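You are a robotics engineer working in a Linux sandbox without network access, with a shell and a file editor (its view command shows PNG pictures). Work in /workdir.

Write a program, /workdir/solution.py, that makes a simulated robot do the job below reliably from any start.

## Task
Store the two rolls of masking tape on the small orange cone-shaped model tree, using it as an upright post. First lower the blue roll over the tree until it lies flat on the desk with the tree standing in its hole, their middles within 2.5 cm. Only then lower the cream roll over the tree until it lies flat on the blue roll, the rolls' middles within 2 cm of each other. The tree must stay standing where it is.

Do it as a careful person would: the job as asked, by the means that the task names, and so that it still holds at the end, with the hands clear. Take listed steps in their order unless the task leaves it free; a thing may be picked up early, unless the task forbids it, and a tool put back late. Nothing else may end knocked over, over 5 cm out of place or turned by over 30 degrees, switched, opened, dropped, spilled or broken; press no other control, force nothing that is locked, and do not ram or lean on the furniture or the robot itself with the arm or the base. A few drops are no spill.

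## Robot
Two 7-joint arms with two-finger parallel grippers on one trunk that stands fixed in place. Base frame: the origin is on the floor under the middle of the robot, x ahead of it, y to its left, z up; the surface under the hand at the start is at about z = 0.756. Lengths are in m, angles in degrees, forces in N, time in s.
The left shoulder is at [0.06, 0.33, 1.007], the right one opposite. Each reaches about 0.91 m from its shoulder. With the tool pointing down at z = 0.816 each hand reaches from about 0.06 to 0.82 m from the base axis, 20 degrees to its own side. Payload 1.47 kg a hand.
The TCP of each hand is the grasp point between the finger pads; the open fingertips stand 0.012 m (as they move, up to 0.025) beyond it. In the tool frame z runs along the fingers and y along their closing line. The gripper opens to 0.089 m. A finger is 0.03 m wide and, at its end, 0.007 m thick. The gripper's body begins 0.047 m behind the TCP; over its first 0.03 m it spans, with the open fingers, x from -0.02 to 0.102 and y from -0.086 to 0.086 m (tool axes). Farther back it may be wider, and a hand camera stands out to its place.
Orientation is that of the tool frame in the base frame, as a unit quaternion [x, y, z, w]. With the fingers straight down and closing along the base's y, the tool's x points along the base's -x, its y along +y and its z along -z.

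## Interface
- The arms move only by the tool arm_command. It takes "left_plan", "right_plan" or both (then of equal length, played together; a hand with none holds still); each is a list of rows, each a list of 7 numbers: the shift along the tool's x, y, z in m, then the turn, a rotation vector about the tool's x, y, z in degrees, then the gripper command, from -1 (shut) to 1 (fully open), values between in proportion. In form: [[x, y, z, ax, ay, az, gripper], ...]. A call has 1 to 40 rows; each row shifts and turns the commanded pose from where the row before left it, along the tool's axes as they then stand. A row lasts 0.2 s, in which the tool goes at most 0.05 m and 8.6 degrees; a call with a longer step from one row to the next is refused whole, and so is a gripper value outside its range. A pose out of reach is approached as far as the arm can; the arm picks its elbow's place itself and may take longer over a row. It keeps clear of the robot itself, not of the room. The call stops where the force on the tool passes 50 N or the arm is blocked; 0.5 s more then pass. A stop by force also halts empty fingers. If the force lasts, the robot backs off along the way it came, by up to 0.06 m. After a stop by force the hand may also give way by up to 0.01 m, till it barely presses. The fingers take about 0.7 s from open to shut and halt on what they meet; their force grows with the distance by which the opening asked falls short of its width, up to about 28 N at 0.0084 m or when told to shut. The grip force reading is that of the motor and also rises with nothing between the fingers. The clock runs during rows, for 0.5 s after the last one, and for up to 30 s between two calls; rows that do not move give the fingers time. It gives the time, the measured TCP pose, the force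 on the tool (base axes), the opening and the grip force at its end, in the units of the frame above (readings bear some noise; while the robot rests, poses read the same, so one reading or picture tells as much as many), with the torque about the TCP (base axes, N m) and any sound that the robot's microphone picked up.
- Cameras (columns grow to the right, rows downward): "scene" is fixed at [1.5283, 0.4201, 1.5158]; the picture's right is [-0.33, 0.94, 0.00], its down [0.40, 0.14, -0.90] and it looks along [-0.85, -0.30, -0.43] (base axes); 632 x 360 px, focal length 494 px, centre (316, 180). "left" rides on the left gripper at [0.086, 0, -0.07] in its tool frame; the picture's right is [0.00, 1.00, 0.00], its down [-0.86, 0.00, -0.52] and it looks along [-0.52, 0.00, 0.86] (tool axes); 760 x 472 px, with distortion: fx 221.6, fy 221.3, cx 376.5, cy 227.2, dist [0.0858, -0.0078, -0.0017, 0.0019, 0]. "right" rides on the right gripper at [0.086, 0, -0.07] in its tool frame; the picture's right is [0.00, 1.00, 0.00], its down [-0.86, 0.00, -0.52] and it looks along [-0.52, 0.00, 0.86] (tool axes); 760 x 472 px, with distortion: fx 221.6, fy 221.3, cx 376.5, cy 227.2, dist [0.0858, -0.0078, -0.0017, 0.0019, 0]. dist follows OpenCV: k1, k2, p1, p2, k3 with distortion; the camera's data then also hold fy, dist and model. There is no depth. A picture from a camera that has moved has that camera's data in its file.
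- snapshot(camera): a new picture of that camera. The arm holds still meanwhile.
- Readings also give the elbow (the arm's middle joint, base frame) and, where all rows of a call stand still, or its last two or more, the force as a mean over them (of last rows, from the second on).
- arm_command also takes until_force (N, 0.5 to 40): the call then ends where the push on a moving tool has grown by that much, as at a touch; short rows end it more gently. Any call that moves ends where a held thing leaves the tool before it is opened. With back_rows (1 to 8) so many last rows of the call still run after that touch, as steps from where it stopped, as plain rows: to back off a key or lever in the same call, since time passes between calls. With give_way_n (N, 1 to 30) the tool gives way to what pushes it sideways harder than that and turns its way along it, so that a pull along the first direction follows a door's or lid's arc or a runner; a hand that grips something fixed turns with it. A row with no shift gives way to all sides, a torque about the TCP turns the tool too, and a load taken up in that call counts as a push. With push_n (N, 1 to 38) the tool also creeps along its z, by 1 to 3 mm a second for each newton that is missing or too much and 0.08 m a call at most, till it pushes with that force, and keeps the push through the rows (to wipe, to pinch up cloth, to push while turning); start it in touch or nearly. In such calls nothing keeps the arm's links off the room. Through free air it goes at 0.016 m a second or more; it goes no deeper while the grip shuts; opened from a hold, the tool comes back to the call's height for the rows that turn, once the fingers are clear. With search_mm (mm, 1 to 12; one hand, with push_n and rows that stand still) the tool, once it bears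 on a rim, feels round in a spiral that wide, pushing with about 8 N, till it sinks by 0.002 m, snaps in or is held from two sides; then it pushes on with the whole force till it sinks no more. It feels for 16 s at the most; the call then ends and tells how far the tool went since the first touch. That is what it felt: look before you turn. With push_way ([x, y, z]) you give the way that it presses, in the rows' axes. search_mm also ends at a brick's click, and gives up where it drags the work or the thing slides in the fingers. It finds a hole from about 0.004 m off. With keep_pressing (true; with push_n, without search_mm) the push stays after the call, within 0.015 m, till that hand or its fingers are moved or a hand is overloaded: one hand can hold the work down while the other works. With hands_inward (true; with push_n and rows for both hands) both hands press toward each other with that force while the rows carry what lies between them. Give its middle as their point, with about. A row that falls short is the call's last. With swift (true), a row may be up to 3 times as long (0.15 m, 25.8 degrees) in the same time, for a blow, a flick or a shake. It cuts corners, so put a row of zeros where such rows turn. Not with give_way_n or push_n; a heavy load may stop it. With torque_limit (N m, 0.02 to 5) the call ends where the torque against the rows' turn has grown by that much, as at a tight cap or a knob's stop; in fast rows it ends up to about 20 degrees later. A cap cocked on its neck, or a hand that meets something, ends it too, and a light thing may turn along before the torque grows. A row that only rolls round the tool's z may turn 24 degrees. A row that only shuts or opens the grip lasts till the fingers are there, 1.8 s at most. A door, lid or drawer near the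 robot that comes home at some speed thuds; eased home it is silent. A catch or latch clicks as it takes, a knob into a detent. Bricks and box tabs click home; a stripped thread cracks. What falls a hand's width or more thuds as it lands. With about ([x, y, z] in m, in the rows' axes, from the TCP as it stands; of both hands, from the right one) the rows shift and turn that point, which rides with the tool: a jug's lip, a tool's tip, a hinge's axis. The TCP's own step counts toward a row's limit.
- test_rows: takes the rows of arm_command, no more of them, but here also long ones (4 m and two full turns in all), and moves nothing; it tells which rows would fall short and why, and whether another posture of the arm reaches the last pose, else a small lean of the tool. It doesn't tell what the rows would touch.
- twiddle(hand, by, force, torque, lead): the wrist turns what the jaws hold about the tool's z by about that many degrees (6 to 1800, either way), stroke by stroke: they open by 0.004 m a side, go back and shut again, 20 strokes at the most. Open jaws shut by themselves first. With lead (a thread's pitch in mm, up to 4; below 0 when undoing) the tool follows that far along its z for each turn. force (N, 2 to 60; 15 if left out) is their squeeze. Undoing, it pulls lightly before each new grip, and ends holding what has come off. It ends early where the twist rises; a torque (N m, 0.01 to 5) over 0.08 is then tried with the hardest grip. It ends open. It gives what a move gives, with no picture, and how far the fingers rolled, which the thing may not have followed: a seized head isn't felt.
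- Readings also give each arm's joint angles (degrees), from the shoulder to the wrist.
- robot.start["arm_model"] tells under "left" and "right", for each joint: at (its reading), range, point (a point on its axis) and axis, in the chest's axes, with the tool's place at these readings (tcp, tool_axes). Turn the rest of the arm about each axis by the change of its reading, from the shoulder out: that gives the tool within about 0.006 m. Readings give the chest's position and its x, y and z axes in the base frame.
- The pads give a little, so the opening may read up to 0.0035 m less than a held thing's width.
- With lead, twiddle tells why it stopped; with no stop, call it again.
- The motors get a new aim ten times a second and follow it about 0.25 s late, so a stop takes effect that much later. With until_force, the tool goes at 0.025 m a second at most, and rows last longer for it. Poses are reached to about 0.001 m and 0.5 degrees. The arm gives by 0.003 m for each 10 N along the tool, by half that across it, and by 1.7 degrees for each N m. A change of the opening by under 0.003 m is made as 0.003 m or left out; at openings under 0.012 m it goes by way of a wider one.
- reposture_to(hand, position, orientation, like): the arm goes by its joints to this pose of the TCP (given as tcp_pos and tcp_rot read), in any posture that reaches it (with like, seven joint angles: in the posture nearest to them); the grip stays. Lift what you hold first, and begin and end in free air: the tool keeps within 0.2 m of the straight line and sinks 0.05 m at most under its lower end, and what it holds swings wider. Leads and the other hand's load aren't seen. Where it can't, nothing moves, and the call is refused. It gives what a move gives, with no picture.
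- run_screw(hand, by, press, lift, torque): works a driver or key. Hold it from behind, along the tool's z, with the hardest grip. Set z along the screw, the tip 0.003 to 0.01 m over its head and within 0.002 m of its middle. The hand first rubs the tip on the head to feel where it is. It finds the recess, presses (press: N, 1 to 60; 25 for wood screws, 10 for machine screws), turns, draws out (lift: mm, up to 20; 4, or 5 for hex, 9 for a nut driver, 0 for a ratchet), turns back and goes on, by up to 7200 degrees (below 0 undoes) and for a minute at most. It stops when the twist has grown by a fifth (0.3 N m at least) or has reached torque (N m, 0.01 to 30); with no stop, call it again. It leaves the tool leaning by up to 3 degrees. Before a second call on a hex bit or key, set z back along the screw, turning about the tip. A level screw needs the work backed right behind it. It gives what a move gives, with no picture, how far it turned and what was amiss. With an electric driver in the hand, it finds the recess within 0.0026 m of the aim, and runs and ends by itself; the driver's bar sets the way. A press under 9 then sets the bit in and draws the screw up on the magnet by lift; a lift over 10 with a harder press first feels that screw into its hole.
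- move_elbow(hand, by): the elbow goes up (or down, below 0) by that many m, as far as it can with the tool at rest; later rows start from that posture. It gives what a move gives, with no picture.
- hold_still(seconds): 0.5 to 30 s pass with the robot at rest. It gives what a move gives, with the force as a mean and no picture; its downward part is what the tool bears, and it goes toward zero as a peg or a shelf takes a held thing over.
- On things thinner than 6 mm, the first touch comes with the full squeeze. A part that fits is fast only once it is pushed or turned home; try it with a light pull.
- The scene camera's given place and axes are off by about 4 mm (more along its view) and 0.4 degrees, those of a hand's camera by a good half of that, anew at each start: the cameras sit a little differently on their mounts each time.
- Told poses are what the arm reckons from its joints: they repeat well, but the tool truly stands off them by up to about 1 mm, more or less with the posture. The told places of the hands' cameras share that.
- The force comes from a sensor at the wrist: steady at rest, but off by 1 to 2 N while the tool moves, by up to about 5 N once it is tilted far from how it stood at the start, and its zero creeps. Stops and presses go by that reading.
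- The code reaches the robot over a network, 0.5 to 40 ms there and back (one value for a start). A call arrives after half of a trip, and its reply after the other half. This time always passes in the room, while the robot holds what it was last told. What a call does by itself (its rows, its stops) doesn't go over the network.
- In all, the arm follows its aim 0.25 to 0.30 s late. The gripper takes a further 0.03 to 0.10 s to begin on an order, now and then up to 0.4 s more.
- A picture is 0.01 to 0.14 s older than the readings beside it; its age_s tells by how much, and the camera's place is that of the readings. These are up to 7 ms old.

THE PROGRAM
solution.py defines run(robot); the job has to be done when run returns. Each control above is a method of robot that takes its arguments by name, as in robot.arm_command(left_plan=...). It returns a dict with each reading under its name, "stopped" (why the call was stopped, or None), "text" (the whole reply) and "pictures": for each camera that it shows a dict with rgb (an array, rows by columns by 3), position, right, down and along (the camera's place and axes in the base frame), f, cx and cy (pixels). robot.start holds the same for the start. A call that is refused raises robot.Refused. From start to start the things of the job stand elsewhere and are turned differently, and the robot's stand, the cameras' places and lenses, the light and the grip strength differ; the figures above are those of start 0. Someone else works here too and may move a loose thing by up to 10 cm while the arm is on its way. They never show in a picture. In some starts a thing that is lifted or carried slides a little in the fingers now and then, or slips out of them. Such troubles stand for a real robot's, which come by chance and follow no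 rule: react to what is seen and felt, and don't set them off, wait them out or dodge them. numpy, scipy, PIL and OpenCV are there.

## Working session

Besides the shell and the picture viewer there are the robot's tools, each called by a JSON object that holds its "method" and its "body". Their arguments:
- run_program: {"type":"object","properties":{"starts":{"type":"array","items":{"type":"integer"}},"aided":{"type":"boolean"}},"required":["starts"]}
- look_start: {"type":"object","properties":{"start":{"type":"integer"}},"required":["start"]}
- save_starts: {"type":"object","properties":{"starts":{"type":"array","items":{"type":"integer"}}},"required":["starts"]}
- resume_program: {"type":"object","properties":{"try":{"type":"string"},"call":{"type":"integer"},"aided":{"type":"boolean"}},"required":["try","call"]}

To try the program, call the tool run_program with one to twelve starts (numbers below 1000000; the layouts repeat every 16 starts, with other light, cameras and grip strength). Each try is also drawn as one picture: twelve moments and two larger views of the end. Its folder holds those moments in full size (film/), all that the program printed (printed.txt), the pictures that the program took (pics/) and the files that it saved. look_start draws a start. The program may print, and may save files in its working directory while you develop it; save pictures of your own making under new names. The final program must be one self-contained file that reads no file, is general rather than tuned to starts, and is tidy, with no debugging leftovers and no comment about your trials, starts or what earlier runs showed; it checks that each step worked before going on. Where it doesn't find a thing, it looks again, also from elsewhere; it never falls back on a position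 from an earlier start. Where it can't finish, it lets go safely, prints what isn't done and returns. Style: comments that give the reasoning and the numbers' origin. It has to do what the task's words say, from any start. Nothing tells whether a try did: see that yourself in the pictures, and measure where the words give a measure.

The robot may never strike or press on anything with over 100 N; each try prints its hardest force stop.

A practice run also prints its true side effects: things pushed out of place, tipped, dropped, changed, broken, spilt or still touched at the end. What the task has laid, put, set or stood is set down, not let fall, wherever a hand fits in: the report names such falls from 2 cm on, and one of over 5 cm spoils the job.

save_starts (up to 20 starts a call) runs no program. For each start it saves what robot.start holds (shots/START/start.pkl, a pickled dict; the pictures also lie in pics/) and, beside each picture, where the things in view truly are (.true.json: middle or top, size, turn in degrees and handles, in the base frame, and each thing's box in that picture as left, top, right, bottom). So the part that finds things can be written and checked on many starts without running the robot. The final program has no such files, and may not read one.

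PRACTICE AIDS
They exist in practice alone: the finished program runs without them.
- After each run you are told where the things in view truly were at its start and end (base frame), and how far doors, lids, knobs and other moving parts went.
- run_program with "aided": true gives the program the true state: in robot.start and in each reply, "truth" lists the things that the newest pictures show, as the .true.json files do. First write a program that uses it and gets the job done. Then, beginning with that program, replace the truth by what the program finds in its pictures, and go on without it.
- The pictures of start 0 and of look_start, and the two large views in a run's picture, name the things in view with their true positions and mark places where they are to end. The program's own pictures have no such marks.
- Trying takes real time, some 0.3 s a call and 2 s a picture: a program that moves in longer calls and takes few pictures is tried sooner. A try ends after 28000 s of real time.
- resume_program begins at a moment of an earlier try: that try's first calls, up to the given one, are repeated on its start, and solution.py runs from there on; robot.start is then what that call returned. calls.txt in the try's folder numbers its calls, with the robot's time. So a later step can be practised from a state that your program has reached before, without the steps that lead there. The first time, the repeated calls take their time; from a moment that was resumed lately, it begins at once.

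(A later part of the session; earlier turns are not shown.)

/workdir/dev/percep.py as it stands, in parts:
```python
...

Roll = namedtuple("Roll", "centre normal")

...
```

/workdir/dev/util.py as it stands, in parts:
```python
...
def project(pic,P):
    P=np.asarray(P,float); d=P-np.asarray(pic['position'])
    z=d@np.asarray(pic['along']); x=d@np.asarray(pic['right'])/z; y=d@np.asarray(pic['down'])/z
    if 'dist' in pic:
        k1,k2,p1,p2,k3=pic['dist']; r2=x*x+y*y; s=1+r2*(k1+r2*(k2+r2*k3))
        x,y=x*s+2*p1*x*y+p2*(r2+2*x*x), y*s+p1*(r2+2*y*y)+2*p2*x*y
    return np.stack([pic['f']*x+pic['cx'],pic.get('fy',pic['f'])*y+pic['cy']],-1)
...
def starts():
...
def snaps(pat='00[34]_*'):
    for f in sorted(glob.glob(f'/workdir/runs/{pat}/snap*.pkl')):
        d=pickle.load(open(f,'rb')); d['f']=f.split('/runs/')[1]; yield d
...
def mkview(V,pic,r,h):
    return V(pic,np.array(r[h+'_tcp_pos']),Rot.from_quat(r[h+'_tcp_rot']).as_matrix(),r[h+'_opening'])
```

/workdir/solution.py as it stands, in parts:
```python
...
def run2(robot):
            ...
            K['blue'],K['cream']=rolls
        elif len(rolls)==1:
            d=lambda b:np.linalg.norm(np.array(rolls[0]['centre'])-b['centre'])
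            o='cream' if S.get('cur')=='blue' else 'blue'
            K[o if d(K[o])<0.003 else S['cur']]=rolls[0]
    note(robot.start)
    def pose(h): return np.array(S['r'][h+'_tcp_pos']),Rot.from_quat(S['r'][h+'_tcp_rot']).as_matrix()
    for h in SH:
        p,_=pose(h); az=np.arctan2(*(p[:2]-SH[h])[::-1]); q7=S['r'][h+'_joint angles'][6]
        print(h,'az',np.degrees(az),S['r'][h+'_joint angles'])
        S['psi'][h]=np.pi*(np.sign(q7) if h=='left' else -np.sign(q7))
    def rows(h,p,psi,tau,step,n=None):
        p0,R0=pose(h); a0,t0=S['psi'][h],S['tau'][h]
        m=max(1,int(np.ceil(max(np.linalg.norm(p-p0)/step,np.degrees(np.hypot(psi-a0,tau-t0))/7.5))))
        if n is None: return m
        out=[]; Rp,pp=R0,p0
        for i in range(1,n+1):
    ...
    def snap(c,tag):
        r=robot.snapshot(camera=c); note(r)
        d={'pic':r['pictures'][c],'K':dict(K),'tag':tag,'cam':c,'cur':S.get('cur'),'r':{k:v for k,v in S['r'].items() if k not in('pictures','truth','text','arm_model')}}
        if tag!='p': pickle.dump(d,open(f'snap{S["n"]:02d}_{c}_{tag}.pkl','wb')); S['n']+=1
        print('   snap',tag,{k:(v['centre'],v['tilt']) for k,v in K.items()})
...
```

```bash
cd /workdir/dev; cat > main.py <<'EOF'
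"""Lower the blue and then the cream roll of masking tape over the small model tree.

A roll is taken by its wall, one finger in the hole. The hand leans back, so that the tree's tip passes in
front of it and its camera looks down through the hole. Rolls and tree are found by fitting their outlines
to the hand cameras' pictures, and are looked at again before every step that depends on where they are.
Lengths are in m, angles in radians, forces in N; places are in the base frame.
"""
from collections import namedtuple

import cv2
import numpy as np
from scipy.ndimage import map_coordinates
from scipy.optimize import least_squares
from scipy.spatial.transform import Rotation

UP = np.array([0.0, 0.0, 1.0])
DESK = 0.756                                    # height of the desk, as the task gives it
WORK_AREA = ((0.16, 0.76), (-0.60, 0.60))       # x and y of the part of the desk that the hands reach

# A roll's measures: radius outside, over the card core and of the hole, and its height.
OUTER, CORE, BORE, THICK = 0.056, 0.041, 0.038, 0.025
LAYER = {"blue": 0, "cream": 1}                 # how many rolls lie under it at the end
# (blue - red) / (red + green + blue) is about 0.3 on blue tape, -0.03 on cream tape and -0.3 on the wood.
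COOLNESS = {"blue": (0.08, 1.0), "cream": (-0.15, 0.08)}

# The tree is three cones on a thin foot: (height, radius) of its lowest skirt and of points up its flank.
TREE_SKIRT = (0.017, 0.0187)
TREE_FLANK = np.array([(0.021, 0.0167), (0.036, 0.0141), (0.041, 0.0120), (0.054, 0.0102),
                       (0.060, 0.0083), (0.067, 0.0061), (0.074, 0.0039)])
TREE_TOP = 0.08

# An upright hand would land on the tree's tip; from a lean of 15 degrees on it clears it. More lean
# takes the pad's front corner out of the grip, so only a margin is added.
LEAN = np.radians(24)
HEADINGS = np.radians(np.arange(-150, 151, 15))
PAD, TIP = 0.015, 0.025                         # half a finger's width; how far its tip is beyond the TCP
# The flat inner pad bridges the bore on a chord; the TCP lies midway between that and the outer face.
WALL = (OUTER + np.sqrt(BORE ** 2 - PAD ** 2)) / 2
# The TCP's height over the roll's underside that keeps the finger's lowest corner 3 mm clear, and its
# place along the heading that centres the part of the leaning pad which is on the wall.
GRIP_HEIGHT = 0.003 + PAD * np.sin(LEAN) + TIP * np.cos(LEAN)
GRIP_AHEAD = (THICK - 0.003) / 2 * np.tan(LEAN) - TIP * np.sin(LEAN)
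HELD = (0.012, 0.030)                           # openings that mean a wall (0.021 between the pads) is held
TRAVEL = DESK + 0.15                            # TCP height at which the fingers are 4 cm above the tree
CARRY = TREE_TOP + 0.02                         # height of a carried roll's lowest edge over the desk
TOUCH = 4.0                                     # twice the force sensor's error while the tool moves
ATTEMPTS = 8

Roll = namedtuple("Roll", "centre normal")
# side: +1 if the roll's middle lies toward the tool's +y, else -1; width: the opening before closing.
Grip = namedtuple("Grip", "side heading width")


class Setback(Exception):
    """A step didn't work, and the roll at hand has to be begun again."""


class Stuck(Exception):
    """The job can't be finished."""


# ---------------------------------------------------------------- geometry

def unit(vector):
    return vector / np.linalg.norm(vector, axis=-1, keepdims=True)


def level(bearing):
    """The horizontal unit vector for each bearing."""
    return np.stack([np.cos(bearing), np.sin(bearing), np.zeros_like(bearing)], -1)


def apart(a, b):
    """Distance seen from above."""
    return np.linalg.norm((a - b)[..., :2], axis=-1)


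def at_height(place, z):
    return np.array([place[0], place[1], z])


def grid(xs, ys, step):
    """Spots on the desk that cover the ranges xs and ys."""
    x, y = np.meshgrid(np.arange(xs[0], xs[1] + step / 2, step), np.arange(ys[0], ys[1] + step / 2, step))
    return np.stack([x.ravel(), y.ravel(), np.full(x.size, DESK)], -1)


def flat_roll(place, layer):
    return Roll(at_height(place, DESK + (layer + 0.5) * THICK), UP)


def tilt(roll):
    return np.arccos(min(roll.normal[2], 1.0))


def lies_flat(roll, layer):
    """One picture tells height to 1 cm and tilt to 4 degrees; a roll propped on the other tilts by 13."""
    off = abs(roll.centre[2] - flat_roll(roll.centre, layer).centre[2])
    return off < THICK / 2 and tilt(roll) < np.radians(8)


def hand_axes(heading, lean=LEAN):
    """The tool's axes as columns, with the camera's side toward the heading and the wrist leaning back."""
    x = np.cos(lean) * level(heading) + np.sin(lean) * UP
    z = np.sin(lean) * level(heading) - np.cos(lean) * UP
    return np.stack([x, np.cross(z, x), z], 1)


def inward(side, heading):
    """The direction from the gripped wall to the roll's middle."""
    return side * hand_axes(heading)[:, 1]


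def grip_tcp(roll, side, heading):
    """Where the TCP has to be to hold the roll by its wall."""
    for layer in LAYER.values():
        if lies_flat(roll, layer):              # then its height is known better than the picture tells it
            roll = flat_roll(roll.centre, layer)
    out = -WALL * inward(side, heading)
    underside = max(DESK, roll.centre[2] - out @ roll.normal / roll.normal[2] - THICK / 2)
    return at_height(roll.centre + out + GRIP_AHEAD * level(heading), underside + GRIP_HEIGHT)


def tree_gap(tree, tcp, grip):
    """The room between the tree and the hand, taken as boxes round the fingers, their links and the body."""
    z, radius = np.vstack([TREE_SKIRT, TREE_FLANK]).T
    points = (tree + z[:, None] * UP - tcp) @ hand_axes(grip.heading)
    points[:, 1] = np.abs(points[:, 1])
    boxes = (((-PAD, 0, -0.020), (PAD, grip.width / 2 + 0.013, TIP)),
             ((-PAD, 0, -0.047), (PAD, grip.width / 2 + 0.051, -0.020)),
             ((-0.02, 0, -0.200), (0.102, 0.086, -0.047)))
    return min(np.min(np.linalg.norm(points - np.clip(points, *box), axis=1) - radius) for box in boxes)


# ---------------------------------------------------------------- seeing

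class View:
    """A hand camera's picture, read at points of the room. What the hand itself hides reads as NaN."""

    # Outlines of a finger and of its link: (y from the pad's face, z) in the tool frame, 1-2 mm too large.
    FINGER = (((-0.002, 0.026), (0.008, 0.026), (0.014, 0.008), (0.019, -0.020), (-0.002, -0.020)),
              ((-0.002, -0.016), (0.018, -0.016), (0.050, -0.040), (0.000, -0.050)))

    def __init__(self, picture, tcp, axes, opening):
        self.picture = picture
        self.eye = np.array(picture["position"])
        self.axes = np.array([picture[key] for key in ("right", "down", "along")])
        rgb = cv2.GaussianBlur(picture["rgb"].astype(np.float32), (0, 0), 0.6)
        hand = np.zeros(rgb.shape[:2], np.uint8)
        hand[int(0.84 * len(hand)):] = 1        # the gripper's body fills the lowest sixth
        for outline in self.FINGER:
            for side in (1, -1):
                corners = np.array([(x, side * (opening / 2 + y), z) for x in (-PAD, PAD) for y, z in outline])
                cv2.fillConvexPoly(hand, cv2.convexHull(self.pixels(tcp + corners @ axes.T).astype(np.int32)), 1)
        rgb[hand > 0] = np.nan
        self.colours = np.moveaxis(rgb, -1, 0)
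        # Both are ratios, so exposure drops out; the 15 keeps the grain of dark pixels down.
        self.coolness = (rgb[..., 2] - rgb[..., 0]) / (rgb.sum(-1) + 15)
        self.paleness = rgb.min(-1) / (2 * np.nanmean(rgb))

    def pixels(self, points):
        """Column and row of each point, by OpenCV's lens model."""
        x, y, z = np.moveaxis((points - self.eye) @ self.axes.T, -1, 0)
        x, y = x / np.maximum(z, 1e-3), y / np.maximum(z, 1e-3)
        k1, k2, p1, p2, k3 = self.picture["dist"]
        rr = np.minimum(x * x + y * y, 4.0)     # outside the picture the polynomial would fold back
        stretch = 1 + rr * (k1 + rr * (k2 + rr * k3))
        u = x * stretch + 2 * p1 * x * y + p2 * (rr + 2 * x * x)
        v = y * stretch + 2 * p2 * x * y + p1 * (rr + 2 * y * y)
        return np.stack([self.picture["f"] * u + self.picture["cx"], self.picture["fy"] * v + self.picture["cy"]], -1)

    def sample(self, points, *layers):
        where = np.moveaxis(self.pixels(points), -1, 0)[::-1]
        return [map_coordinates(layer, where, order=1, cval=np.nan) for layer in layers]

    def pixel_size(self, points):
        return np.linalg.norm(points - self.eye, axis=-1) / self.picture["f"]

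    def hidden_by(self, roll, points, margin=0.002):
        """Which points have the roll's wall between them and the camera."""
        rays = points - self.eye
        hidden = np.zeros(points.shape[:-1], bool)
        for height in np.linspace(-0.5, 0.5, 4) * THICK:
            middle = roll.centre + height * roll.normal
            share = ((middle - self.eye) @ roll.normal) / (rays @ roll.normal)
            radius = np.linalg.norm(self.eye + share[..., None] * rays - middle, axis=-1)
            hidden |= (share < 1) & (radius > BORE - margin) & (radius < OUTER + margin)
        return hidden


def roll_guesses(view, colour, layer):
    """The three spots that look most like a ring of this colour with wood beside it and in its hole."""
    spots = grid(*WORK_AREA, 0.006)
    top = (layer + 1) * THICK

    def coolness(radius, height):
        return view.sample(spots[:, None] + radius * level(np.arange(16) * np.pi / 8) + height * UP, view.coolness)[0]

    # On one side the roll's wall hides the desk; the lesser of two heights' readings is wood all round.
    beside, hole = (np.fmin(coolness(radius, top), coolness(radius, 0)) for radius in (OUTER + 0.008, BORE - 0.008))
    tape = coolness((OUTER + CORE) / 2, top)
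    low, high = COOLNESS[colour]
    votes = np.clip((tape - np.maximum(beside, hole)) / 0.1, 0, 1) * ((tape > low) & (tape < high))
    scores = np.nansum(votes, 1) / np.maximum(np.isfinite(votes).sum(1), 12)
    guesses = []
    while len(guesses) < 3 and scores.max() > 0.5:
        near = apart(spots, spots[scores.argmax()]) < BORE
        guesses.append(flat_roll(spots[near & (scores > 0.96 * scores.max())].mean(0), layer))
        scores[near] = 0
    return guesses


RIM = 72                                        # points on each of a roll's three visible circles


def roll_edges(view, colour, roll):
    """Direction, radius, height and visibility of points on the outline, the upper and the lower inner rim."""
    first = unit(np.cross([0.0, 1.0, 0.0], roll.normal))
    out = level(np.arange(RIM) * 2 * np.pi / RIM) @ [first, np.cross(roll.normal, first), roll.normal]
    ray = roll.centre + OUTER * out - view.eye
    slant = np.sum(out * ray, -1) / -(ray @ roll.normal)        # below 0 where the outer wall faces the camera
    radius = np.repeat([OUTER, CORE if colour == "blue" else (CORE + BORE) / 2, BORE], RIM)
    height = np.concatenate([np.where(slant < 0, -0.5, 0.5), np.repeat([0.5, -0.5], RIM)]) * THICK
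    through = ~view.hidden_by(roll, roll.centre + (BORE - 0.004) * out - THICK / 2 * roll.normal, 0.0)
    return np.tile(out, (3, 1)), radius, height, np.concatenate([np.ones(2 * RIM, bool), through & (slant > 0.35)])


def fit_roll(view, colour, guess, under=None):
    """Fit place and tilt to the edges within 1 cm of a guess; give the roll and the share of edges that agree.

    Of a roll that lies under another only an arc shows, so it is kept flat and at its height.
    """
    def posed(p):
        return Roll(guess.centre + p[:3], unit(guess.normal + [p[3] / OUTER, p[4] / OUTER, 0.0]))

    # Blue tape differs from all else in hue. Cream tape differs in paleness, and either edge of its core may show.
    layer = view.coolness if colour == "blue" else view.paleness
    slack = np.repeat([0, 0 if colour == "blue" else (CORE - BORE) / 2, 0], RIM)
    p = np.zeros(5)
    # The search narrows, and height and tilt are let loose only once the place is nearly right.
    for reach, stiffness in ((0.010, 2.0), (0.007, 0.7), (0.005, 0.3), (0.004, 0.2), (0.003, 0.2)):
        roll = posed(p)
        out, radius, height, seen = roll_edges(view, colour, roll)
        points = roll.centre + radius[:, None] * out + height[:, None] * roll.normal
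        offsets = np.arange(-reach - 0.001, reach + 0.00125, 0.0005)
        profile = view.sample(points[:, None] + offsets[:, None] * out[:, None], layer)[0]
        steps, offsets = profile[:, 4:] - profile[:, :-4], offsets[2:-2]
        seen &= np.isfinite(steps).all(1)
        if under is not None:
            seen &= ~view.hidden_by(under, points) & (np.arange(3 * RIM) < RIM)
            stiffness = 100.0
        # Tape mostly reads higher than what is beside it; through the hole anything may show.
        steps = np.nan_to_num(steps)
        steps[:RIM] = np.maximum(-steps[:RIM], 0.5 * steps[:RIM])
        steps[2 * RIM:] = np.abs(steps[2 * RIM:])
        sharp = seen & (steps.max(1) > 0.025)
        if sharp.sum() < (RIM if under is None else RIM / 2) / 2:
            return guess, 0.0
        best = np.argmax(steps / (1 + (offsets / reach) ** 2), 1)
        rays = (points + offsets[best, None] * out - view.eye)[sharp]

        def misses(p):
            """Each edge's distance from its circle, levelling off for stray ones, then the pull to the guess."""
            roll = posed(p)
            middle = roll.centre + height[sharp, None] * roll.normal
            depth = ((middle - view.eye) @ roll.normal) / (rays @ roll.normal)
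            miss = np.linalg.norm(view.eye + depth[:, None] * rays - middle, axis=-1) - radius[sharp]
            miss -= np.clip(miss, -slack[sharp], slack[sharp])
            return 1000 * np.concatenate([miss / np.hypot(1, 2 * miss / reach), stiffness * p[2:]])

        result = least_squares(misses, p, x_scale=0.001)
        p = result.x
    return posed(p), np.sum(np.abs(result.fun[:-3]) < 1.0) / seen.sum()


AGREE = 0.7     # a roll's fit has nine tenths of its edges within a millimetre or so, other round things half


def best_fit(view, colour, guesses):
    """The roll that fits best from any of the guesses, or None."""
    fits = [fit_roll(view, colour, fit_roll(view, colour, guess)[0]) for guess in guesses]
    roll, agree = max(fits, key=lambda fit: fit[1], default=(None, 0.0))
    return roll if agree > AGREE else None


def see_roll(view, colour, hint=None):
    """Look for a roll in the whole picture, on the desk or on top of something."""
    guesses = [guess for layer in LAYER.values() for guess in roll_guesses(view, colour, layer)]
    return best_fit(view, colour, guesses + ([] if hint is None else [hint]))


def tree_scores(view, spots, held=None):
    """How well the outline of an upright tree shows at each spot (up to 1), and the share of it in view."""
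    away = spots - view.eye
    bearing = np.arctan2(away[:, 1], away[:, 0])[:, None]
    # The outline is an arc of the skirt and the two tangents to it from the picture of the cone's point.
    skirt_z, skirt_r = TREE_SKIRT
    point_z = TREE_TOP + 0.008
    shift = apart(spots, view.eye)[:, None] * (point_z - skirt_z) / (view.eye[2] - DESK - point_z)
    graze = np.arccos(skirt_r / np.maximum(shift, skirt_r))
    flank = np.repeat(graze, len(TREE_FLANK), 1)
    out = level(bearing + np.hstack([np.pi + np.linspace(-1, 1, 10) * (np.pi - graze), flank, -flank]))
    z, radius = np.vstack([[TREE_SKIRT] * 10, TREE_FLANK, TREE_FLANK]).T
    weight = np.where(z == skirt_z, 1.0, np.sin(graze) ** 2)    # from straight above, the flanks don't show
    edge = spots[:, None] + z[:, None] * UP + radius[:, None] * out
    step = np.clip(1.5 * view.pixel_size(spots), 0.002, 0.004)[:, None, None] * out
    red, green, blue = view.sample(edge - step, *view.colours)
    red_out, green_out, blue_out = view.sample(edge + step, *view.colours)
    # Orange on brown wood: the tree is brighter when lit, redder in shade, and warmer than tape or card.
    # Each cue is scaled so that a step of about a tenth, well over the wood's grain, counts as 1.
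    scale = 0.07 * (red + red_out) + 2
    brighter = np.maximum(red - red_out, green - green_out) / scale
    redder = 10 * ((green_out + 3) / (red_out + 3) - (green + 3) / (red + 3))
    warmer = ((red - blue) - (red_out - blue_out)) / scale
    votes = np.tanh(np.max([brighter, redder, warmer], 0))
    votes = np.where((red > 1.03 * green) & (green > blue), votes, np.minimum(votes, 0))
    if held is not None:
        votes[view.hidden_by(held, edge)] = np.nan
    seen = np.sum(weight * np.isfinite(votes), 1)
    return np.nansum(weight * votes, 1) / np.maximum(seen, 1e-6), seen / weight.sum(1)


def fit_tree(view, guess, held=None):
    """The tree's foot to a millimetre, if it stands within 15 mm of the guess; else None."""
    spots = grid(guess[0] + np.array([-0.015, 0.015]), guess[1] + np.array([-0.015, 0.015]), 0.001)
    scores, seen = tree_scores(view, spots, held)
    scores *= np.minimum(seen / 0.35, 1)        # through a held roll's hole, half of it may be hidden
    # The tree scores 0.85 to 1; bare wood scores about 0.3, and a shadow's edge on it 0.6.
    return spots[scores > scores.max() - 0.03].mean(0) if scores.max() > 0.72 else None


def see_tree(views, hint=None):
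    """Look for the tree in whole pictures. A place where another picture showed it needs less proof."""
    spots = grid(*WORK_AREA, 0.004)
    scores, seen = np.moveaxis([tree_scores(view, spots) for view in views], 1, 0)
    scores = np.sum(scores * seen, 0) / np.maximum(seen.sum(0), 0.8)
    if hint is not None:
        scores += 0.08 * (apart(spots, hint) < 0.02)
    if scores.max() < 0.82:
        return None
    spot = spots[scores.argmax()]
    return next((tree for tree in (fit_tree(view, spot) for view in views) if tree is not None), None)


def clutter(view, roll, side, heading):
    """A cost for anything but bare desk where the outer finger lands, and a smaller one under the hand's body."""
    def unlike_wood(outs, aheads):
        points = (at_height(roll.centre, DESK) - np.linspace(*outs, 5)[:, None, None] * inward(side, heading)
                  + np.linspace(*aheads, 7)[:, None] * level(heading))
        coolness = view.sample(points, view.coolness)[0]
        unknown = np.isnan(coolness) | view.hidden_by(roll, points)
        return np.mean(np.where(unknown, 0.1, coolness > wood + 0.1))

    wood = np.nanmedian(view.sample(at_height(roll.centre, DESK) + 0.1 * level(HEADINGS), view.coolness)[0])
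    return 2.0 * unlike_wood((0.062, 0.088), (-0.03, 0.025)) + 0.5 * unlike_wood((0.095, 0.14), (-0.06, 0.08))


# ---------------------------------------------------------------- moving

class Arm:
    """One arm, with its hand's pose as place, heading and lean."""

    def __init__(self, robot, name):
        self.robot, self.name = robot, name
        self.side = 1 if name == "left" else -1
        self.width = 0.089                      # the opening asked for
        self.parked = False
        # The hand starts turned backward, its last joint near one of its ends. That end tells whether
        # this heading counts as +180 or -180 degrees, and so which way round the hand can turn forward.
        self.read(robot.start, np.pi * self.side * np.sign(robot.start[name + "_joint angles"][6]))

    def read(self, reply, near):
        """Take over the measured pose, counting the heading's turns so that it lies nearest to `near`."""
        self.tcp = np.array(reply[self.name + "_tcp_pos"])
        self.axes = Rotation.from_quat(reply[self.name + "_tcp_rot"]).as_matrix()
        self.opening = reply[self.name + "_opening"]
        self.heading = near + (np.arctan2(self.axes[0, 1], -self.axes[1, 1]) - near + np.pi) % (2 * np.pi) - np.pi
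        self.lean = np.arcsin(self.axes[2, 0])

    def play(self, rows, near, **options):
        command = np.clip(self.width / 0.0445 - 1, -1, 1)
        plan = [[float(value) for value in (*row, command)] for row in rows]
        reply = self.robot.arm_command(**{self.name + "_plan": plan}, **options)
        self.read(reply, near)
        return reply["stopped"]

    def slide(self, tcp, heading=None, lean=LEAN, step=0.035, **options):
        """Go in a straight line, in rows within the limits of 0.05 m and 8.6 degrees; give the stop, if any."""
        heading = self.heading if heading is None else heading
        turn = np.degrees(np.hypot(heading - self.heading, lean - self.lean))
        count = int(np.clip(np.ceil(max(np.linalg.norm(tcp - self.tcp) / step, turn / 7.5)), 1, 40))
        rows, axes = [], self.axes
        for pose in np.linspace((self.heading, self.lean), (heading, lean), count + 1)[1:]:
            after = hand_axes(*pose)
            spin = Rotation.from_matrix(axes.T @ after).as_rotvec(degrees=True)
            rows.append((*(axes.T @ (tcp - self.tcp) / count), *spin))
            axes = after
        self.parked = False
        return self.play(rows, (self.heading + heading) / 2, **options)

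    def go(self, tcp, heading=None, **options):
        """A move that has to arrive."""
        stopped = self.slide(tcp, heading, **options)
        turned = heading is None or abs(self.heading - heading) < np.radians(5)
        if np.linalg.norm(self.tcp - tcp) > 0.005 or not turned:
            raise Setback(f"the {self.name} hand fell short ({stopped})")

    def rise(self):
        """Go straight up to where nothing is in the way, slowly while a finger may be beside the tree."""
        for height, step in ((DESK + 0.10, 0.01), (TRAVEL, 0.03)):
            if self.tcp[2] < height - 0.005:
                self.go(at_height(self.tcp, height), step=step)

    def set_width(self, width):
        self.width = width
        self.play([np.zeros(6)], self.heading)

    def holds(self):
        return self.width == 0 and HELD[0] < self.opening < HELD[1]

    def view(self, picture):
        return View(picture, self.tcp, self.axes, self.opening)

    def look(self):
        return self.view(self.robot.snapshot(camera=self.name)["pictures"][self.name])

    def park(self):
        """Wait beside the work, facing inward: out of the other hand's way and short of the desk's back."""
        if not self.parked:
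            self.rise()
            self.go(np.array([0.36, 0.46 * self.side, DESK + 0.2]), -self.side * np.radians(80))
            self.parked = True

    def strain(self, tcp, heading):
        """A cost for awkward poses, in which 1 is about 5 cm outside the arm's easy range."""
        wrist = tcp - 0.247 * hand_axes(heading)[:, 2]          # where the last three joints meet
        reach = wrist[:2] - (0.06, 0.33 * self.side)
        span, twist = np.hypot(*reach), abs(heading - np.arctan2(reach[1], reach[0]))
        return (20 * max(0, 0.30 - span, span - 0.52)           # elbow neither folded up nor stretched out
                + 3 * max(0, twist - np.radians(110))           # last joint well within its range
                + 2 * max(0, abs(wrist[1]) - 0.45) + wrist[0])  # tall things stand at a desk's ends and back


# ---------------------------------------------------------------- the job

class Job:
    # Where the hands look, one after the other, for a thing that isn't where it was last seen.
    SWEEP = [np.array([x, y, DESK]) for x, y in
             ((0.36, 0.0), (0.50, 0.2), (0.50, 0.4), (0.32, 0.3), (0.50, -0.1), (0.45, -0.35), (0.30, -0.3))]

    def __init__(self, robot):
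        self.robot = robot
        self.arms = {1: Arm(robot, "left"), -1: Arm(robot, "right")}
        self.arm = self.arms[1]                 # the one at work
        self.tree = None                        # its foot, as last seen
        self.rolls = {}                         # by colour, as last seen
        self.blue_offset = None                 # from the tree to the stored blue roll's middle
        self.held = None                        # the roll in the hand, in the tool frame
        self.origin = None                      # TCP and heading at which it was gripped
        self.failed = []                        # (arm, side, heading) of grips that came to nothing
        self.stored = []

    def run(self):
        self.survey()
        for colour in LAYER:
            self.store(colour)

    def survey(self):
        """Take a first idea of the things from the start's pictures, then turn both hands to face the work."""
        views = [arm.view(self.robot.start["pictures"][arm.name]) for arm in self.arms.values()]
        self.tree = see_tree(views)
        for colour in LAYER:
            seen = (see_roll(view, colour) for view in views)
            self.rolls[colour] = next((roll for roll in seen if roll is not None), None)
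        for arm in self.arms.values():
            # Down and back first, so that the hand turns clear of whatever overhangs the desk.
            arm.go(np.array([0.36, arm.tcp[1], DESK + 0.2]), lean=0.0)
            arm.park()

    def store(self, colour):
        """Look, and carry the roll to the tree again and again till it is seen to lie there as asked."""
        for attempt in range(ATTEMPTS + 1):
            try:
                self.find_tree(colour)
                view = self.find_roll(colour)
                if self.is_stored(colour, view):
                    self.stored.append(colour)
                    return
                if attempt < ATTEMPTS:
                    self.place(colour, self.pick(colour, view))
            except Setback as setback:
                print(f"{colour} roll: {setback}")
                self.free_hand()
        raise Stuck(f"the {colour} roll isn't in place after {ATTEMPTS} attempts")

    # -- finding things

    def choose_arm(self, place):
        """Work with the arm on the side of the way from this place to the tree; near the middle either will do."""
        y = place[1] if self.tree is None else (place[1] + self.tree[1]) / 2
        if self.arm.side * y < (0.0 if self.arm.parked else -0.04):
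            self.arm.park()
            self.arm = self.arms[-self.arm.side]

    def look_at(self, place):
        """Look at a place from 0.13 m short of it, where the fingers don't hide it and the tree's flanks show."""
        arm = self.arm
        aim = np.clip(at_height(place, TRAVEL), (0.28, -0.40, TRAVEL), (0.50, 0.42, TRAVEL))
        heading = min(HEADINGS, key=lambda h: arm.strain(aim - 0.13 * level(h), h) + 0.05 * abs(h - arm.heading))
        arm.rise()
        arm.go(aim - 0.13 * level(heading), heading)
        return arm.look()

    def find(self, name, see, hint):
        """Give a picture aimed at the thing that shows it where another had, looking round till there is one."""
        beside = [] if hint is None else [hint + 0.08 * level(bearing) for bearing in np.radians([180, 60, -60])]
        others = iter(beside + self.SWEEP)
        aim = hint
        for _ in range(20):
            if aim is None:
                aim = next(others, None)
                if aim is None:
                    break
                self.choose_arm(aim)
            view = self.look_at(aim)
            aim = see(view)
            if aim is not None:
                if hint is not None and apart(aim, hint) < 0.025:
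                    return view
                hint = aim
                self.choose_arm(aim)
        raise Stuck(f"{name} is nowhere to be seen")

    def find_tree(self, colour):
        def see(view):
            tree = see_tree([view], self.tree)
            self.tree = self.tree if tree is None else tree
            return tree

        if self.tree is not None:
            self.choose_arm(self.tree if self.rolls[colour] is None else self.rolls[colour].centre)
        self.find("an upright tree", see, self.tree)

    def find_roll(self, colour):
        def see(view):
            roll = see_roll(view, colour, self.rolls[colour])
            self.rolls[colour] = roll or self.rolls[colour]
            return roll and roll.centre

        return self.find(f"the {colour} roll", see, self.rolls[colour] and self.rolls[colour].centre)

    def is_stored(self, colour, view):
        """Measure the task's distances within one picture, where the camera's own error drops out."""
        roll = self.rolls[colour]
        tree = fit_tree(view, self.tree)
        tree = self.tree if tree is None else tree
        if apart(roll.centre, tree) > BORE or not lies_flat(roll, LAYER[colour]):
            return False
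        centre = fit_roll(view, colour, flat_roll(roll.centre, LAYER[colour]))[0].centre
        if colour == "blue":
            self.blue_offset = at_height(centre - tree, 0)
            other, distance, limit = "tree", apart(centre, tree), 0.025
        else:
            expected = flat_roll(tree + self.blue_offset, 0)
            blue, agree = fit_roll(view, "blue", expected, under=roll)
            self.blue_offset = at_height((blue if agree > AGREE else expected).centre - tree, 0)
            other, distance, limit = "blue roll", apart(centre, tree + self.blue_offset), 0.020
        print(f"The {colour} roll lies flat round the tree, its middle {1000 * distance:.0f} mm from the {other}'s.")
        return distance < limit - 0.003         # what the measurement may be off by

    # -- taking a roll

    def goal(self, colour, side, heading):
        """Where the held roll's middle should go: the inner finger needs its share of the hole.

        The finger would touch the tree's skirt with the blue roll just about centred, the far wall with
        the roll 19 mm off, so the tree goes halfway; 3 mm ahead, its tip also gets more room from the hand.
        The cream roll stays above the skirt: it goes right over the blue one, unless that leaves under 6 mm.
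        """
        toward = inward(side, heading)
        if colour == "blue":
            return self.tree - 0.010 * toward - 0.003 * level(heading)
        offset = self.blue_offset - max(0.0, 0.006 + self.blue_offset @ toward) * toward
        return self.tree + offset * min(1.0, 0.015 / np.linalg.norm(offset))

    def repeat_cost(self, side, heading):
        return sum(0.5 for arm, s, h in self.failed if (arm, s) == (self.arm, side) and abs(h - heading) < 0.6)

    def place_cost(self, colour, side, heading):
        goal = self.goal(colour, side, heading)
        cost = self.arm.strain(grip_tcp(flat_roll(goal, 0), side, heading), heading) + self.repeat_cost(side, heading)
        return cost if colour == "blue" else cost + 30 * apart(goal, self.tree + self.blue_offset)

    def plan_grip(self, colour, view):
        """The grip that suits the arm here and at the tree, on the roll's near side and clear of other things."""
        roll = self.rolls[colour]
        placing = {side: min(self.place_cost(colour, side, h) for h in HEADINGS) for side in (1, -1)}

        def cost(grip):
            tcp = grip_tcp(roll, grip.side, grip.heading)
            gap = tree_gap(self.tree, tcp, grip)
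            return (self.arm.strain(tcp, grip.heading) + tcp[0] + placing[grip.side]
                    + 15 * max(0, 0.06 - gap) + 500 * max(0, 0.008 - gap)
                    + clutter(view, roll, grip.side, grip.heading) + self.repeat_cost(grip.side, grip.heading)
                    + 3 * abs(roll.normal @ level(grip.heading))    # closing jaws level only a sideways tilt
                    + 30 * (0.046 - grip.width))

        # The wider opening leaves 12 mm on both sides of the wall; the narrower is for a tree in the hole.
        grips = [Grip(side, heading, width) for side in (1, -1) for heading in HEADINGS for width in (0.046, 0.036)]
        grip = min(grips, key=cost)
        if tree_gap(self.tree, grip_tcp(roll, grip.side, grip.heading), grip) < 0.002:
            raise Stuck(f"the {colour} roll can't be gripped without touching the tree")
        return grip

    def approach(self, colour, grip):
        """Come down round the wall in stages. Give False as soon as the roll isn't where it was."""
        arm = self.arm
        arm.width = grip.width
        arm.go(at_height(grip_tcp(self.rolls[colour], grip.side, grip.heading), TRAVEL), grip.heading)
        # Next height over the grip (at 0.045 the tips are still 2 cm over the roll), and the shift that
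        # may be followed on the way there; the first includes the camera's error turning with the hand.
        for height, shift in ((0.045, 0.020), (0.0, 0.008), (None, 0.006)):
            roll = best_fit(arm.look(), colour, [self.rolls[colour]])
            if roll is None or apart(roll.centre, self.rolls[colour].centre) > shift:
                return False
            self.rolls[colour] = roll
            if height is not None:
                target = grip_tcp(roll, grip.side, grip.heading) + height * UP
                arm.slide(target, step=0.005, until_force=TOUCH)
        # The roll hasn't moved, so whatever ended the way down early is in the way of this grip.
        if np.linalg.norm(arm.tcp - target) > 0.004:
            self.failed.append((arm, grip.side, grip.heading))
            raise Setback("the fingers met something on the way down")
        return True

    def pick(self, colour, view):
        """Grip the roll and give the side of the hand that its middle is on."""
        for _ in range(ATTEMPTS):
            grip = self.plan_grip(colour, view)
            if self.approach(colour, grip):
                break
            print(f"{colour} roll: it has moved")
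            view = self.find_roll(colour)
        else:
            raise Setback("it doesn't lie still")
        arm = self.arm
        self.origin = arm.tcp, arm.heading
        self.note_held(colour, self.rolls[colour])
        arm.set_width(0)
        self.check_hold(colour)
        return grip.side

    # -- carrying it

    def note_held(self, colour, roll):
        self.rolls[colour] = roll
        self.held = Roll((roll.centre - self.arm.tcp) @ self.arm.axes, roll.normal @ self.arm.axes)

    def held_roll(self):
        return Roll(self.arm.tcp + self.arm.axes @ self.held.centre, self.arm.axes @ self.held.normal)

    def check_hold(self, colour):
        """Make sure that the roll is still in the fingers, and measure how it sits there now."""
        arm = self.arm
        self.rolls[colour] = expected = self.held_roll()
        if not arm.holds():
            raise Setback("it isn't in the fingers")
        view = arm.look()
        roll = best_fit(view, colour, [expected])
        if roll is None or tilt(roll) > np.radians(20):
            raise Setback("it has shifted too far in the fingers")
        self.note_held(colour, roll)
        return view

    def carry(self, colour, place, clearance, heading=None, **options):
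        """Bring the held roll's middle over a place, its lowest edge so far above the desk, and look at it."""
        heading = self.arm.heading if heading is None else heading
        height = DESK + clearance + THICK / 2 + OUTER * np.sin(tilt(self.held_roll()))
        target = at_height(place, height) - hand_axes(heading) @ self.held.centre
        stopped = self.arm.slide(target, heading, **options)
        view = self.check_hold(colour)
        if np.linalg.norm(self.arm.tcp - target) > 0.005:
            raise Setback(f"the hand fell short with it ({stopped})")
        return view

    def place(self, colour, side):
        arm = self.arm
        seat = LAYER[colour] * THICK
        self.carry(colour, self.held_roll().centre, CARRY, step=0.015)
        heading = min(HEADINGS, key=lambda h: self.place_cost(colour, side, h) + 0.02 * abs(h - arm.heading))
        try:
            # Halt just short of the tree, to allow for any sag before passing over its tip.
            way = at_height(self.tree - self.held_roll().centre, 0)
            self.carry(colour, self.tree - way * min(1.0, 0.09 / np.linalg.norm(way)), CARRY, heading, step=0.025)
            view = self.carry(colour, self.goal(colour, side, heading), CARRY, step=0.02)
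            # The tree is too light to be felt, so it is sighted through the hole before each way down:
            # from above it, with its tip in the hole, and before its skirt enters.
            for clearance in [c for c in (0.055, 0.025) if c > seat + 0.01]:
                self.centre_on_tree(colour, side, view)
                view = self.carry(colour, self.goal(colour, side, heading), clearance, step=0.005, until_force=TOUCH)
            self.centre_on_tree(colour, side, view)
            self.set_down(colour, seat)
        except Setback:
            if arm.holds():
                self.failed.append((arm, side, heading))
            raise

    def centre_on_tree(self, colour, side, view):
        tree = fit_tree(view, self.tree, self.held_roll())
        if tree is None:
            raise Setback("the tree doesn't show in its hole")
        self.tree = tree
        error = at_height(self.goal(colour, side, self.arm.heading) - self.held_roll().centre, 0)
        if np.linalg.norm(error) > 0.0015:
            self.arm.slide(self.arm.tcp + error, step=0.005)

    def touch_down(self, depth):
        """Sink at 1 cm a second, so that the stop's delay adds little force. Tell whether something was met."""
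        return bool(self.arm.slide(self.arm.tcp - depth * UP, step=0.002, until_force=TOUCH))

    def set_down(self, colour, seat):
        rest = DESK + seat + THICK / 2
        touched = self.touch_down(self.held_roll().centre[2] - rest + 0.02)
        self.check_hold(colour)
        # Resting on the edge of a sagging roll, the middle stays a few millimetres up; a layer is 25.
        if not touched or self.held_roll().centre[2] > rest + 0.015:
            raise Setback("it doesn't come to rest where it should")
        self.release()
        self.rolls[colour] = flat_roll(self.rolls[colour].centre, LAYER[colour])

    def release(self):
        """Open just enough for the pads, which give 3.5 mm, to come free; the tree is close behind one."""
        self.arm.set_width(self.arm.opening + 0.009)
        self.held = None
        self.arm.rise()

    def free_hand(self):
        """End with an empty hand at a safe height: a roll still held goes back to the free place it came from."""
        arm = self.arm
        if arm.holds():
            tcp, heading = self.origin
            if apart(arm.tcp, tcp) > 0.005:
                arm.slide(at_height(arm.tcp, TRAVEL), step=0.01)
                arm.slide(at_height(tcp, TRAVEL), heading, step=0.025)
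            arm.slide(at_height(arm.tcp, min(arm.tcp[2], tcp[2] + 0.04)), step=0.005, until_force=TOUCH)
            self.touch_down(arm.tcp[2] - tcp[2] + 0.01)
        if arm.holds():
            self.release()
        self.held = None
        arm.rise()
        arm.set_width(0.046)

    def finish(self):
        if self.arm.holds():
            self.free_hand()
        for arm in self.arms.values():
            arm.park()


def run(robot):
    job = Job(robot)
    for step in (job.run, job.finish):
        try:
            step()
        except (Setback, Stuck, robot.Refused) as problem:
            print(f"Can't go on: {problem}.")
    left = [colour for colour in LAYER if colour not in job.stored]
    print(f"Not done: storing the {' and the '.join(left)} roll." if left else "Both rolls are stored on the tree.")
EOF
cat > harness.py <<'EOF'


# ======== practice harness (not part of the final program)
_run = run
def run(robot):
    import pickle, contextlib, sys, traceback
    log = open('log.txt', 'w'); K = {}; S = {'n': 0, 'r': robot.start, 'job': None}
    def note(r):
        tr = r.get('truth', [])
        for t in tr:
            if t['name'] == 'model tree': K['tree'] = t
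        K['rolls'] = [(t['centre'], t['tilt']) for t in tr if t['name'] == 'masking tape']
    class Proxy:
        start = robot.start; Refused = robot.Refused
        def arm_command(self, **kw):
            r = robot.arm_command(**kw); S['r'] = r; h = 'left' if 'left_plan' in kw else 'right'
            R = Rotation.from_quat(r[h + '_tcp_rot']).as_matrix()
            print(f"t={r['t']} {h[0]} {sys._getframe(3).f_code.co_name}<{sys._getframe(4).f_code.co_name} n{len(kw[h+'_plan'])}", r[h + '_tcp_pos'], round(np.degrees(np.arctan2(R[0, 1], -R[1, 1]))), 'o', r[h + '_opening'], 'F', r[h + '_contact_force'], 'q', [round(q) for q in r[h + '_joint angles']], (r['stopped'] or '')[:90], file=log)
            return r
        def snapshot(self, camera):
            r = robot.snapshot(camera=camera); note(r); j = S['job']
            tag = sys._getframe(2).f_code.co_name
            pickle.dump({'pic': r['pictures'][camera], 'K': dict(K), 'tag': tag, 'cam': camera, 'stored': list(j.stored), 'rolls': {k: v and tuple(v) for k, v in j.rolls.items()}, 'tree': j.tree, 'held': j.held is not None,
                         'r': {k: v for k, v in S['r'].items() if k not in ('pictures', 'truth', 'text', 'arm_model')}}, open(f'snap{S["n"]:02d}_{tag}.pkl', 'wb'))
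            print('  snap', S['n'], tag, K.get('rolls'), K.get('tree', {}).get('centre'), K.get('tree', {}).get('tilt'), file=log); S['n'] += 1
            return r
    G = globals()
    def wrap(name, show):
        f = G[name]
        def g(*a, **k):
            out = f(*a, **k); print('    ', name, show(out, a), file=log); return out
        G[name] = g
    def show_roll(o, a):
        if o is None: return (a[1], None)
        return a[1], o.centre.round(4).tolist(), round(np.degrees(tilt(o)), 1), 'q', round(fit_roll(a[0], a[1], o)[1], 2)
    def show_tree(o, a):
        s, w = tree_scores(a[0], (a[1] if o is None else o)[None], *a[2:])
        return None if o is None else o.round(4).tolist(), 'score', s.round(2), w.round(2)
    wrap('best_fit', show_roll); wrap('fit_tree', show_tree)
    init, plan = Job.__init__, Job.plan_grip
    def init2(self, r): init(self, r); S['job'] = self
    def plan2(self, c, v):
        g = plan(self, c, v); print('  GRIP', c, self.arm.name, g.side, round(np.degrees(g.heading)), g.width, 'clutter', round(clutter(v, self.rolls[c], g.side, g.heading), 2), 'gap', round(tree_gap(self.tree, grip_tcp(self.rolls[c], g.side, g.heading), g), 3), file=log); return g
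    Job.__init__, Job.plan_grip = init2, plan2
    class Tee:
        def __init__(s, o): s.o = o
        def write(s, t): s.o.write(t); log.write(t)
        def flush(s): pass
    try:
        with contextlib.redirect_stdout(Tee(sys.stdout)): _run(Proxy())
    finally:
        log.close()
EOF
cat > t8.py <<'EOF'
from util import *
from main import *
import main,time
bad=0
for s,d,K in starts():
    t=time.time(); vs=[mkview(View,d['pictures'][h],d,h) for h in('left','right')]
    T=see_tree(vs); e=None if T is None else apart(T,np.array(K['tree']['centre']))
    msg=[]
    if e is None or e>0.012: msg.append(('tree',e))
    for c in LAYER:
        es=[]
        for v in vs:
            r=see_roll(v,c); es.append(None if r is None else round(apart(r.centre,np.array(K[c]['centre'])),3))
        if all(e is None for e in es) or any(e and e>0.02 for e in es): msg.append((c,es))
    if msg: print(s,msg,round(time.time()-t,1))
EOF
python t8.py; cat main.py harness.py > ../solution.py
```

```text
5 [('cream', [np.float64(0.443), np.float64(0.004)])] 3.7
63 [('tree', np.float64(0.014583552379306669))] 3.2
```

```bash
cd /workdir/dev; cat > t9.py <<'EOF'
from util import *
from main import *
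import sys
tr=[];fa=[];ims=[]
def go(name,v,K):
    for c in LAYER:
        T=np.array(K[c]['centre']); best=None
        for l in(0,1):
            for g in roll_guesses(v,c,l):
                r,q=fit_roll(v,c,fit_roll(v,c,g)[0])
                if apart(r.centre,T)>0.04: fa.append((round(q,2),name,c,r.centre.round(3).tolist(),round(np.degrees(tilt(r))),round(apart(r.centre,v.eye),2)))
                elif best is None or q>best[0]: best=(round(q,2),name,c,((r.centre-T)*1000).round().tolist(),round(np.degrees(tilt(r))),round(apart(r.centre,v.eye),2))
        if best: tr.append(best)
if sys.argv[1]=='a':
    for s,d,K in starts():
        for h in('left','right'): go(f'{s}{h}',mkview(View,d['pictures'][h],d,h),K)
else:
    for d in snaps():
        if d['tag'] in('park','hover','check','after','moved') and d['cam']!='scene': go(d['f'],mkview(View,d['pic'],d['r'],d['cam']),d['K'])
print('true',len(tr)); [print(x) for x in sorted(tr)[:14]]
print('false',len(fa)); [print(x) for x in sorted(fa)[-10:]]
EOF
python t9.py a > /tmp/o1 & python t9.py b > /tmp/o2; wait; cat /tmp/o1 /tmp/o2 | sed 's/np.float64//g'
```

```text
true 278
(0.0, '12left', 'cream', [-6.0, 36.0, 0.0], 0, (0.45))
(0.0, '45right', 'blue', [3.0, -28.0, 0.0], 0, (0.43))
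(0.0, '52left', 'cream', [-4.0, 34.0, 0.0], 0, (0.45))
((0.92), '43right', 'blue', [3.0, -9.0, 1.0], 1, (0.42))
((0.93), '67right', 'blue', [-8.0, -11.0, 8.0], 1, (0.4))
((0.93), '75right', 'blue', [-5.0, -12.0, 7.0], 1, (0.47))
((0.93), '87right', 'blue', [-0.0, -9.0, 5.0], 0, (0.4))
((0.94), '46right', 'blue', [-7.0, -12.0, 15.0], 1, (0.45))
((0.95), '44left', 'blue', [-7.0, -7.0, 13.0], 2, (0.23))
((0.95), '54right', 'blue', [-4.0, -9.0, 7.0], 0, (0.37))
((0.95), '57left', 'blue', [-0.0, -5.0, 5.0], 0, (0.29))
((0.95), '59right', 'cream', [-1.0, -6.0, -2.0], 0, (0.38))
((0.95), '73left', 'blue', [-2.0, -8.0, 4.0], 1, (0.28))
((0.95), '75right', 'cream', [-5.0, -5.0, 5.0], 1, (0.37))
false 428
((0.68), '6left', 'cream', [0.223, 0.322, 0.779], 11, (0.19))
((0.68), '6left', 'cream', [0.226, 0.331, 0.803], 14, (0.19))
((0.68), '78right', 'cream', [0.233, -0.159, 0.806], 8, (0.11))
((0.69), '53right', 'cream', [0.237, -0.149, 0.806], 5, (0.11))
((0.71), '86left', 'cream', [0.212, 0.279, 0.813], 4, (0.15))
((0.73), '83left', 'cream', [0.235, 0.152, 0.784], 4, (0.11))
((0.74), '62right', 'cream', [0.252, -0.137, 0.768], 8, (0.1))
((0.75), '51left', 'cream', [0.244, 0.14, 0.777], 6, (0.11))
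((0.78), '83right', 'cream', [0.218, -0.075, 0.8], 7, (0.08))
((0.81), '5left', 'cream', [0.262, 0.101, 0.777], 5, (0.1))
true 151
((0.87), '003_start11/snap18_right_hover.pkl', 'blue', [5.0, 2.0, 1.0], 3, (0.19))
((0.89), '004_start17/snap13_right_hover.pkl', 'blue', [2.0, 0.0, 7.0], 1, (0.3))
((0.9), '004_start24/snap19_left_hover.pkl', 'blue', [5.0, -6.0, 5.0], 1, (0.26))
((0.91), '004_start22/snap13_left_hover.pkl', 'blue', [1.0, -4.0, -1.0], 0, (0.24))
((0.95), '004_start20/snap13_right_hover.pkl', 'blue', [-0.0, -1.0, 4.0], 0, (0.2))
((0.95), '004_start26/snap18_right_hover.pkl', 'blue', [2.0, 1.0, -3.0], 1, (0.26))
((0.96), '003_start7/snap14_left_after.pkl', 'blue', [1.0, 1.0, 7.0], 3, (0.06))
((0.96), '004_start21/snap05_left_hover.pkl', 'cream', [4.0, -1.0, -1.0], 0, (0.33))
((0.96), '004_start26/snap23_right_hover.pkl', 'blue', [3.0, 1.0, -4.0], 1, (0.28))
((0.96), '004_start28/snap16_left_hover.pkl', 'blue', [3.0, -1.0, 1.0], 2, (0.3))
((0.97), '004_start18/snap32_left_after.pkl', 'cream', [-2.0, 3.0, 2.0], 1, (0.06))
((0.97), '004_start19/snap15_left_after.pkl', 'blue', [0.0, 2.0, 6.0], 2, (0.06))
((0.97), '004_start24/snap17_left_after.pkl', 'blue', [6.0, -1.0, 8.0], 3, (0.05))
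((0.97), '004_start29/snap11_left_after.pkl', 'blue', [3.0, 1.0, 9.0], 3, (0.05))
false 153
((0.57), '004_start18/snap18_left_hover.pkl', 'cream', [0.624, 0.109, 0.804], 1, (0.29))
((0.57), '004_start18/snap23_left_hover.pkl', 'cream', [0.181, -0.249, 0.802], 7, (0.27))
((0.58), '004_start21/snap10_left_hover.pkl', 'cream', [0.752, 0.066, 0.79], 4, (0.24))
((0.59), '004_start22/snap11_left_after.pkl', 'cream', [0.737, 0.12, 0.791], 10, (0.3))
((0.6), '004_start21/snap05_left_hover.pkl', 'cream', [0.408, -0.208, 0.787], 1, (0.23))
((0.6), '004_start25/snap22_right_after.pkl', 'cream', [0.644, 0.067, 0.792], 1, (0.31))
((0.61), '004_start21/snap10_left_hover.pkl', 'cream', [0.408, -0.221, 0.792], 8, (0.22))
((0.66), '004_start21/snap02_left_hover.pkl', 'cream', [0.327, -0.213, 0.801], 13, (0.29))
((0.68), '003_start0/snap27_right_after.pkl', 'cream', [0.67, 0.069, 0.797], 7, (0.36))
((0.69), '004_start29/snap13_right_hover.pkl', 'cream', [0.342, -0.391, 0.803], 18, (0.1))
```

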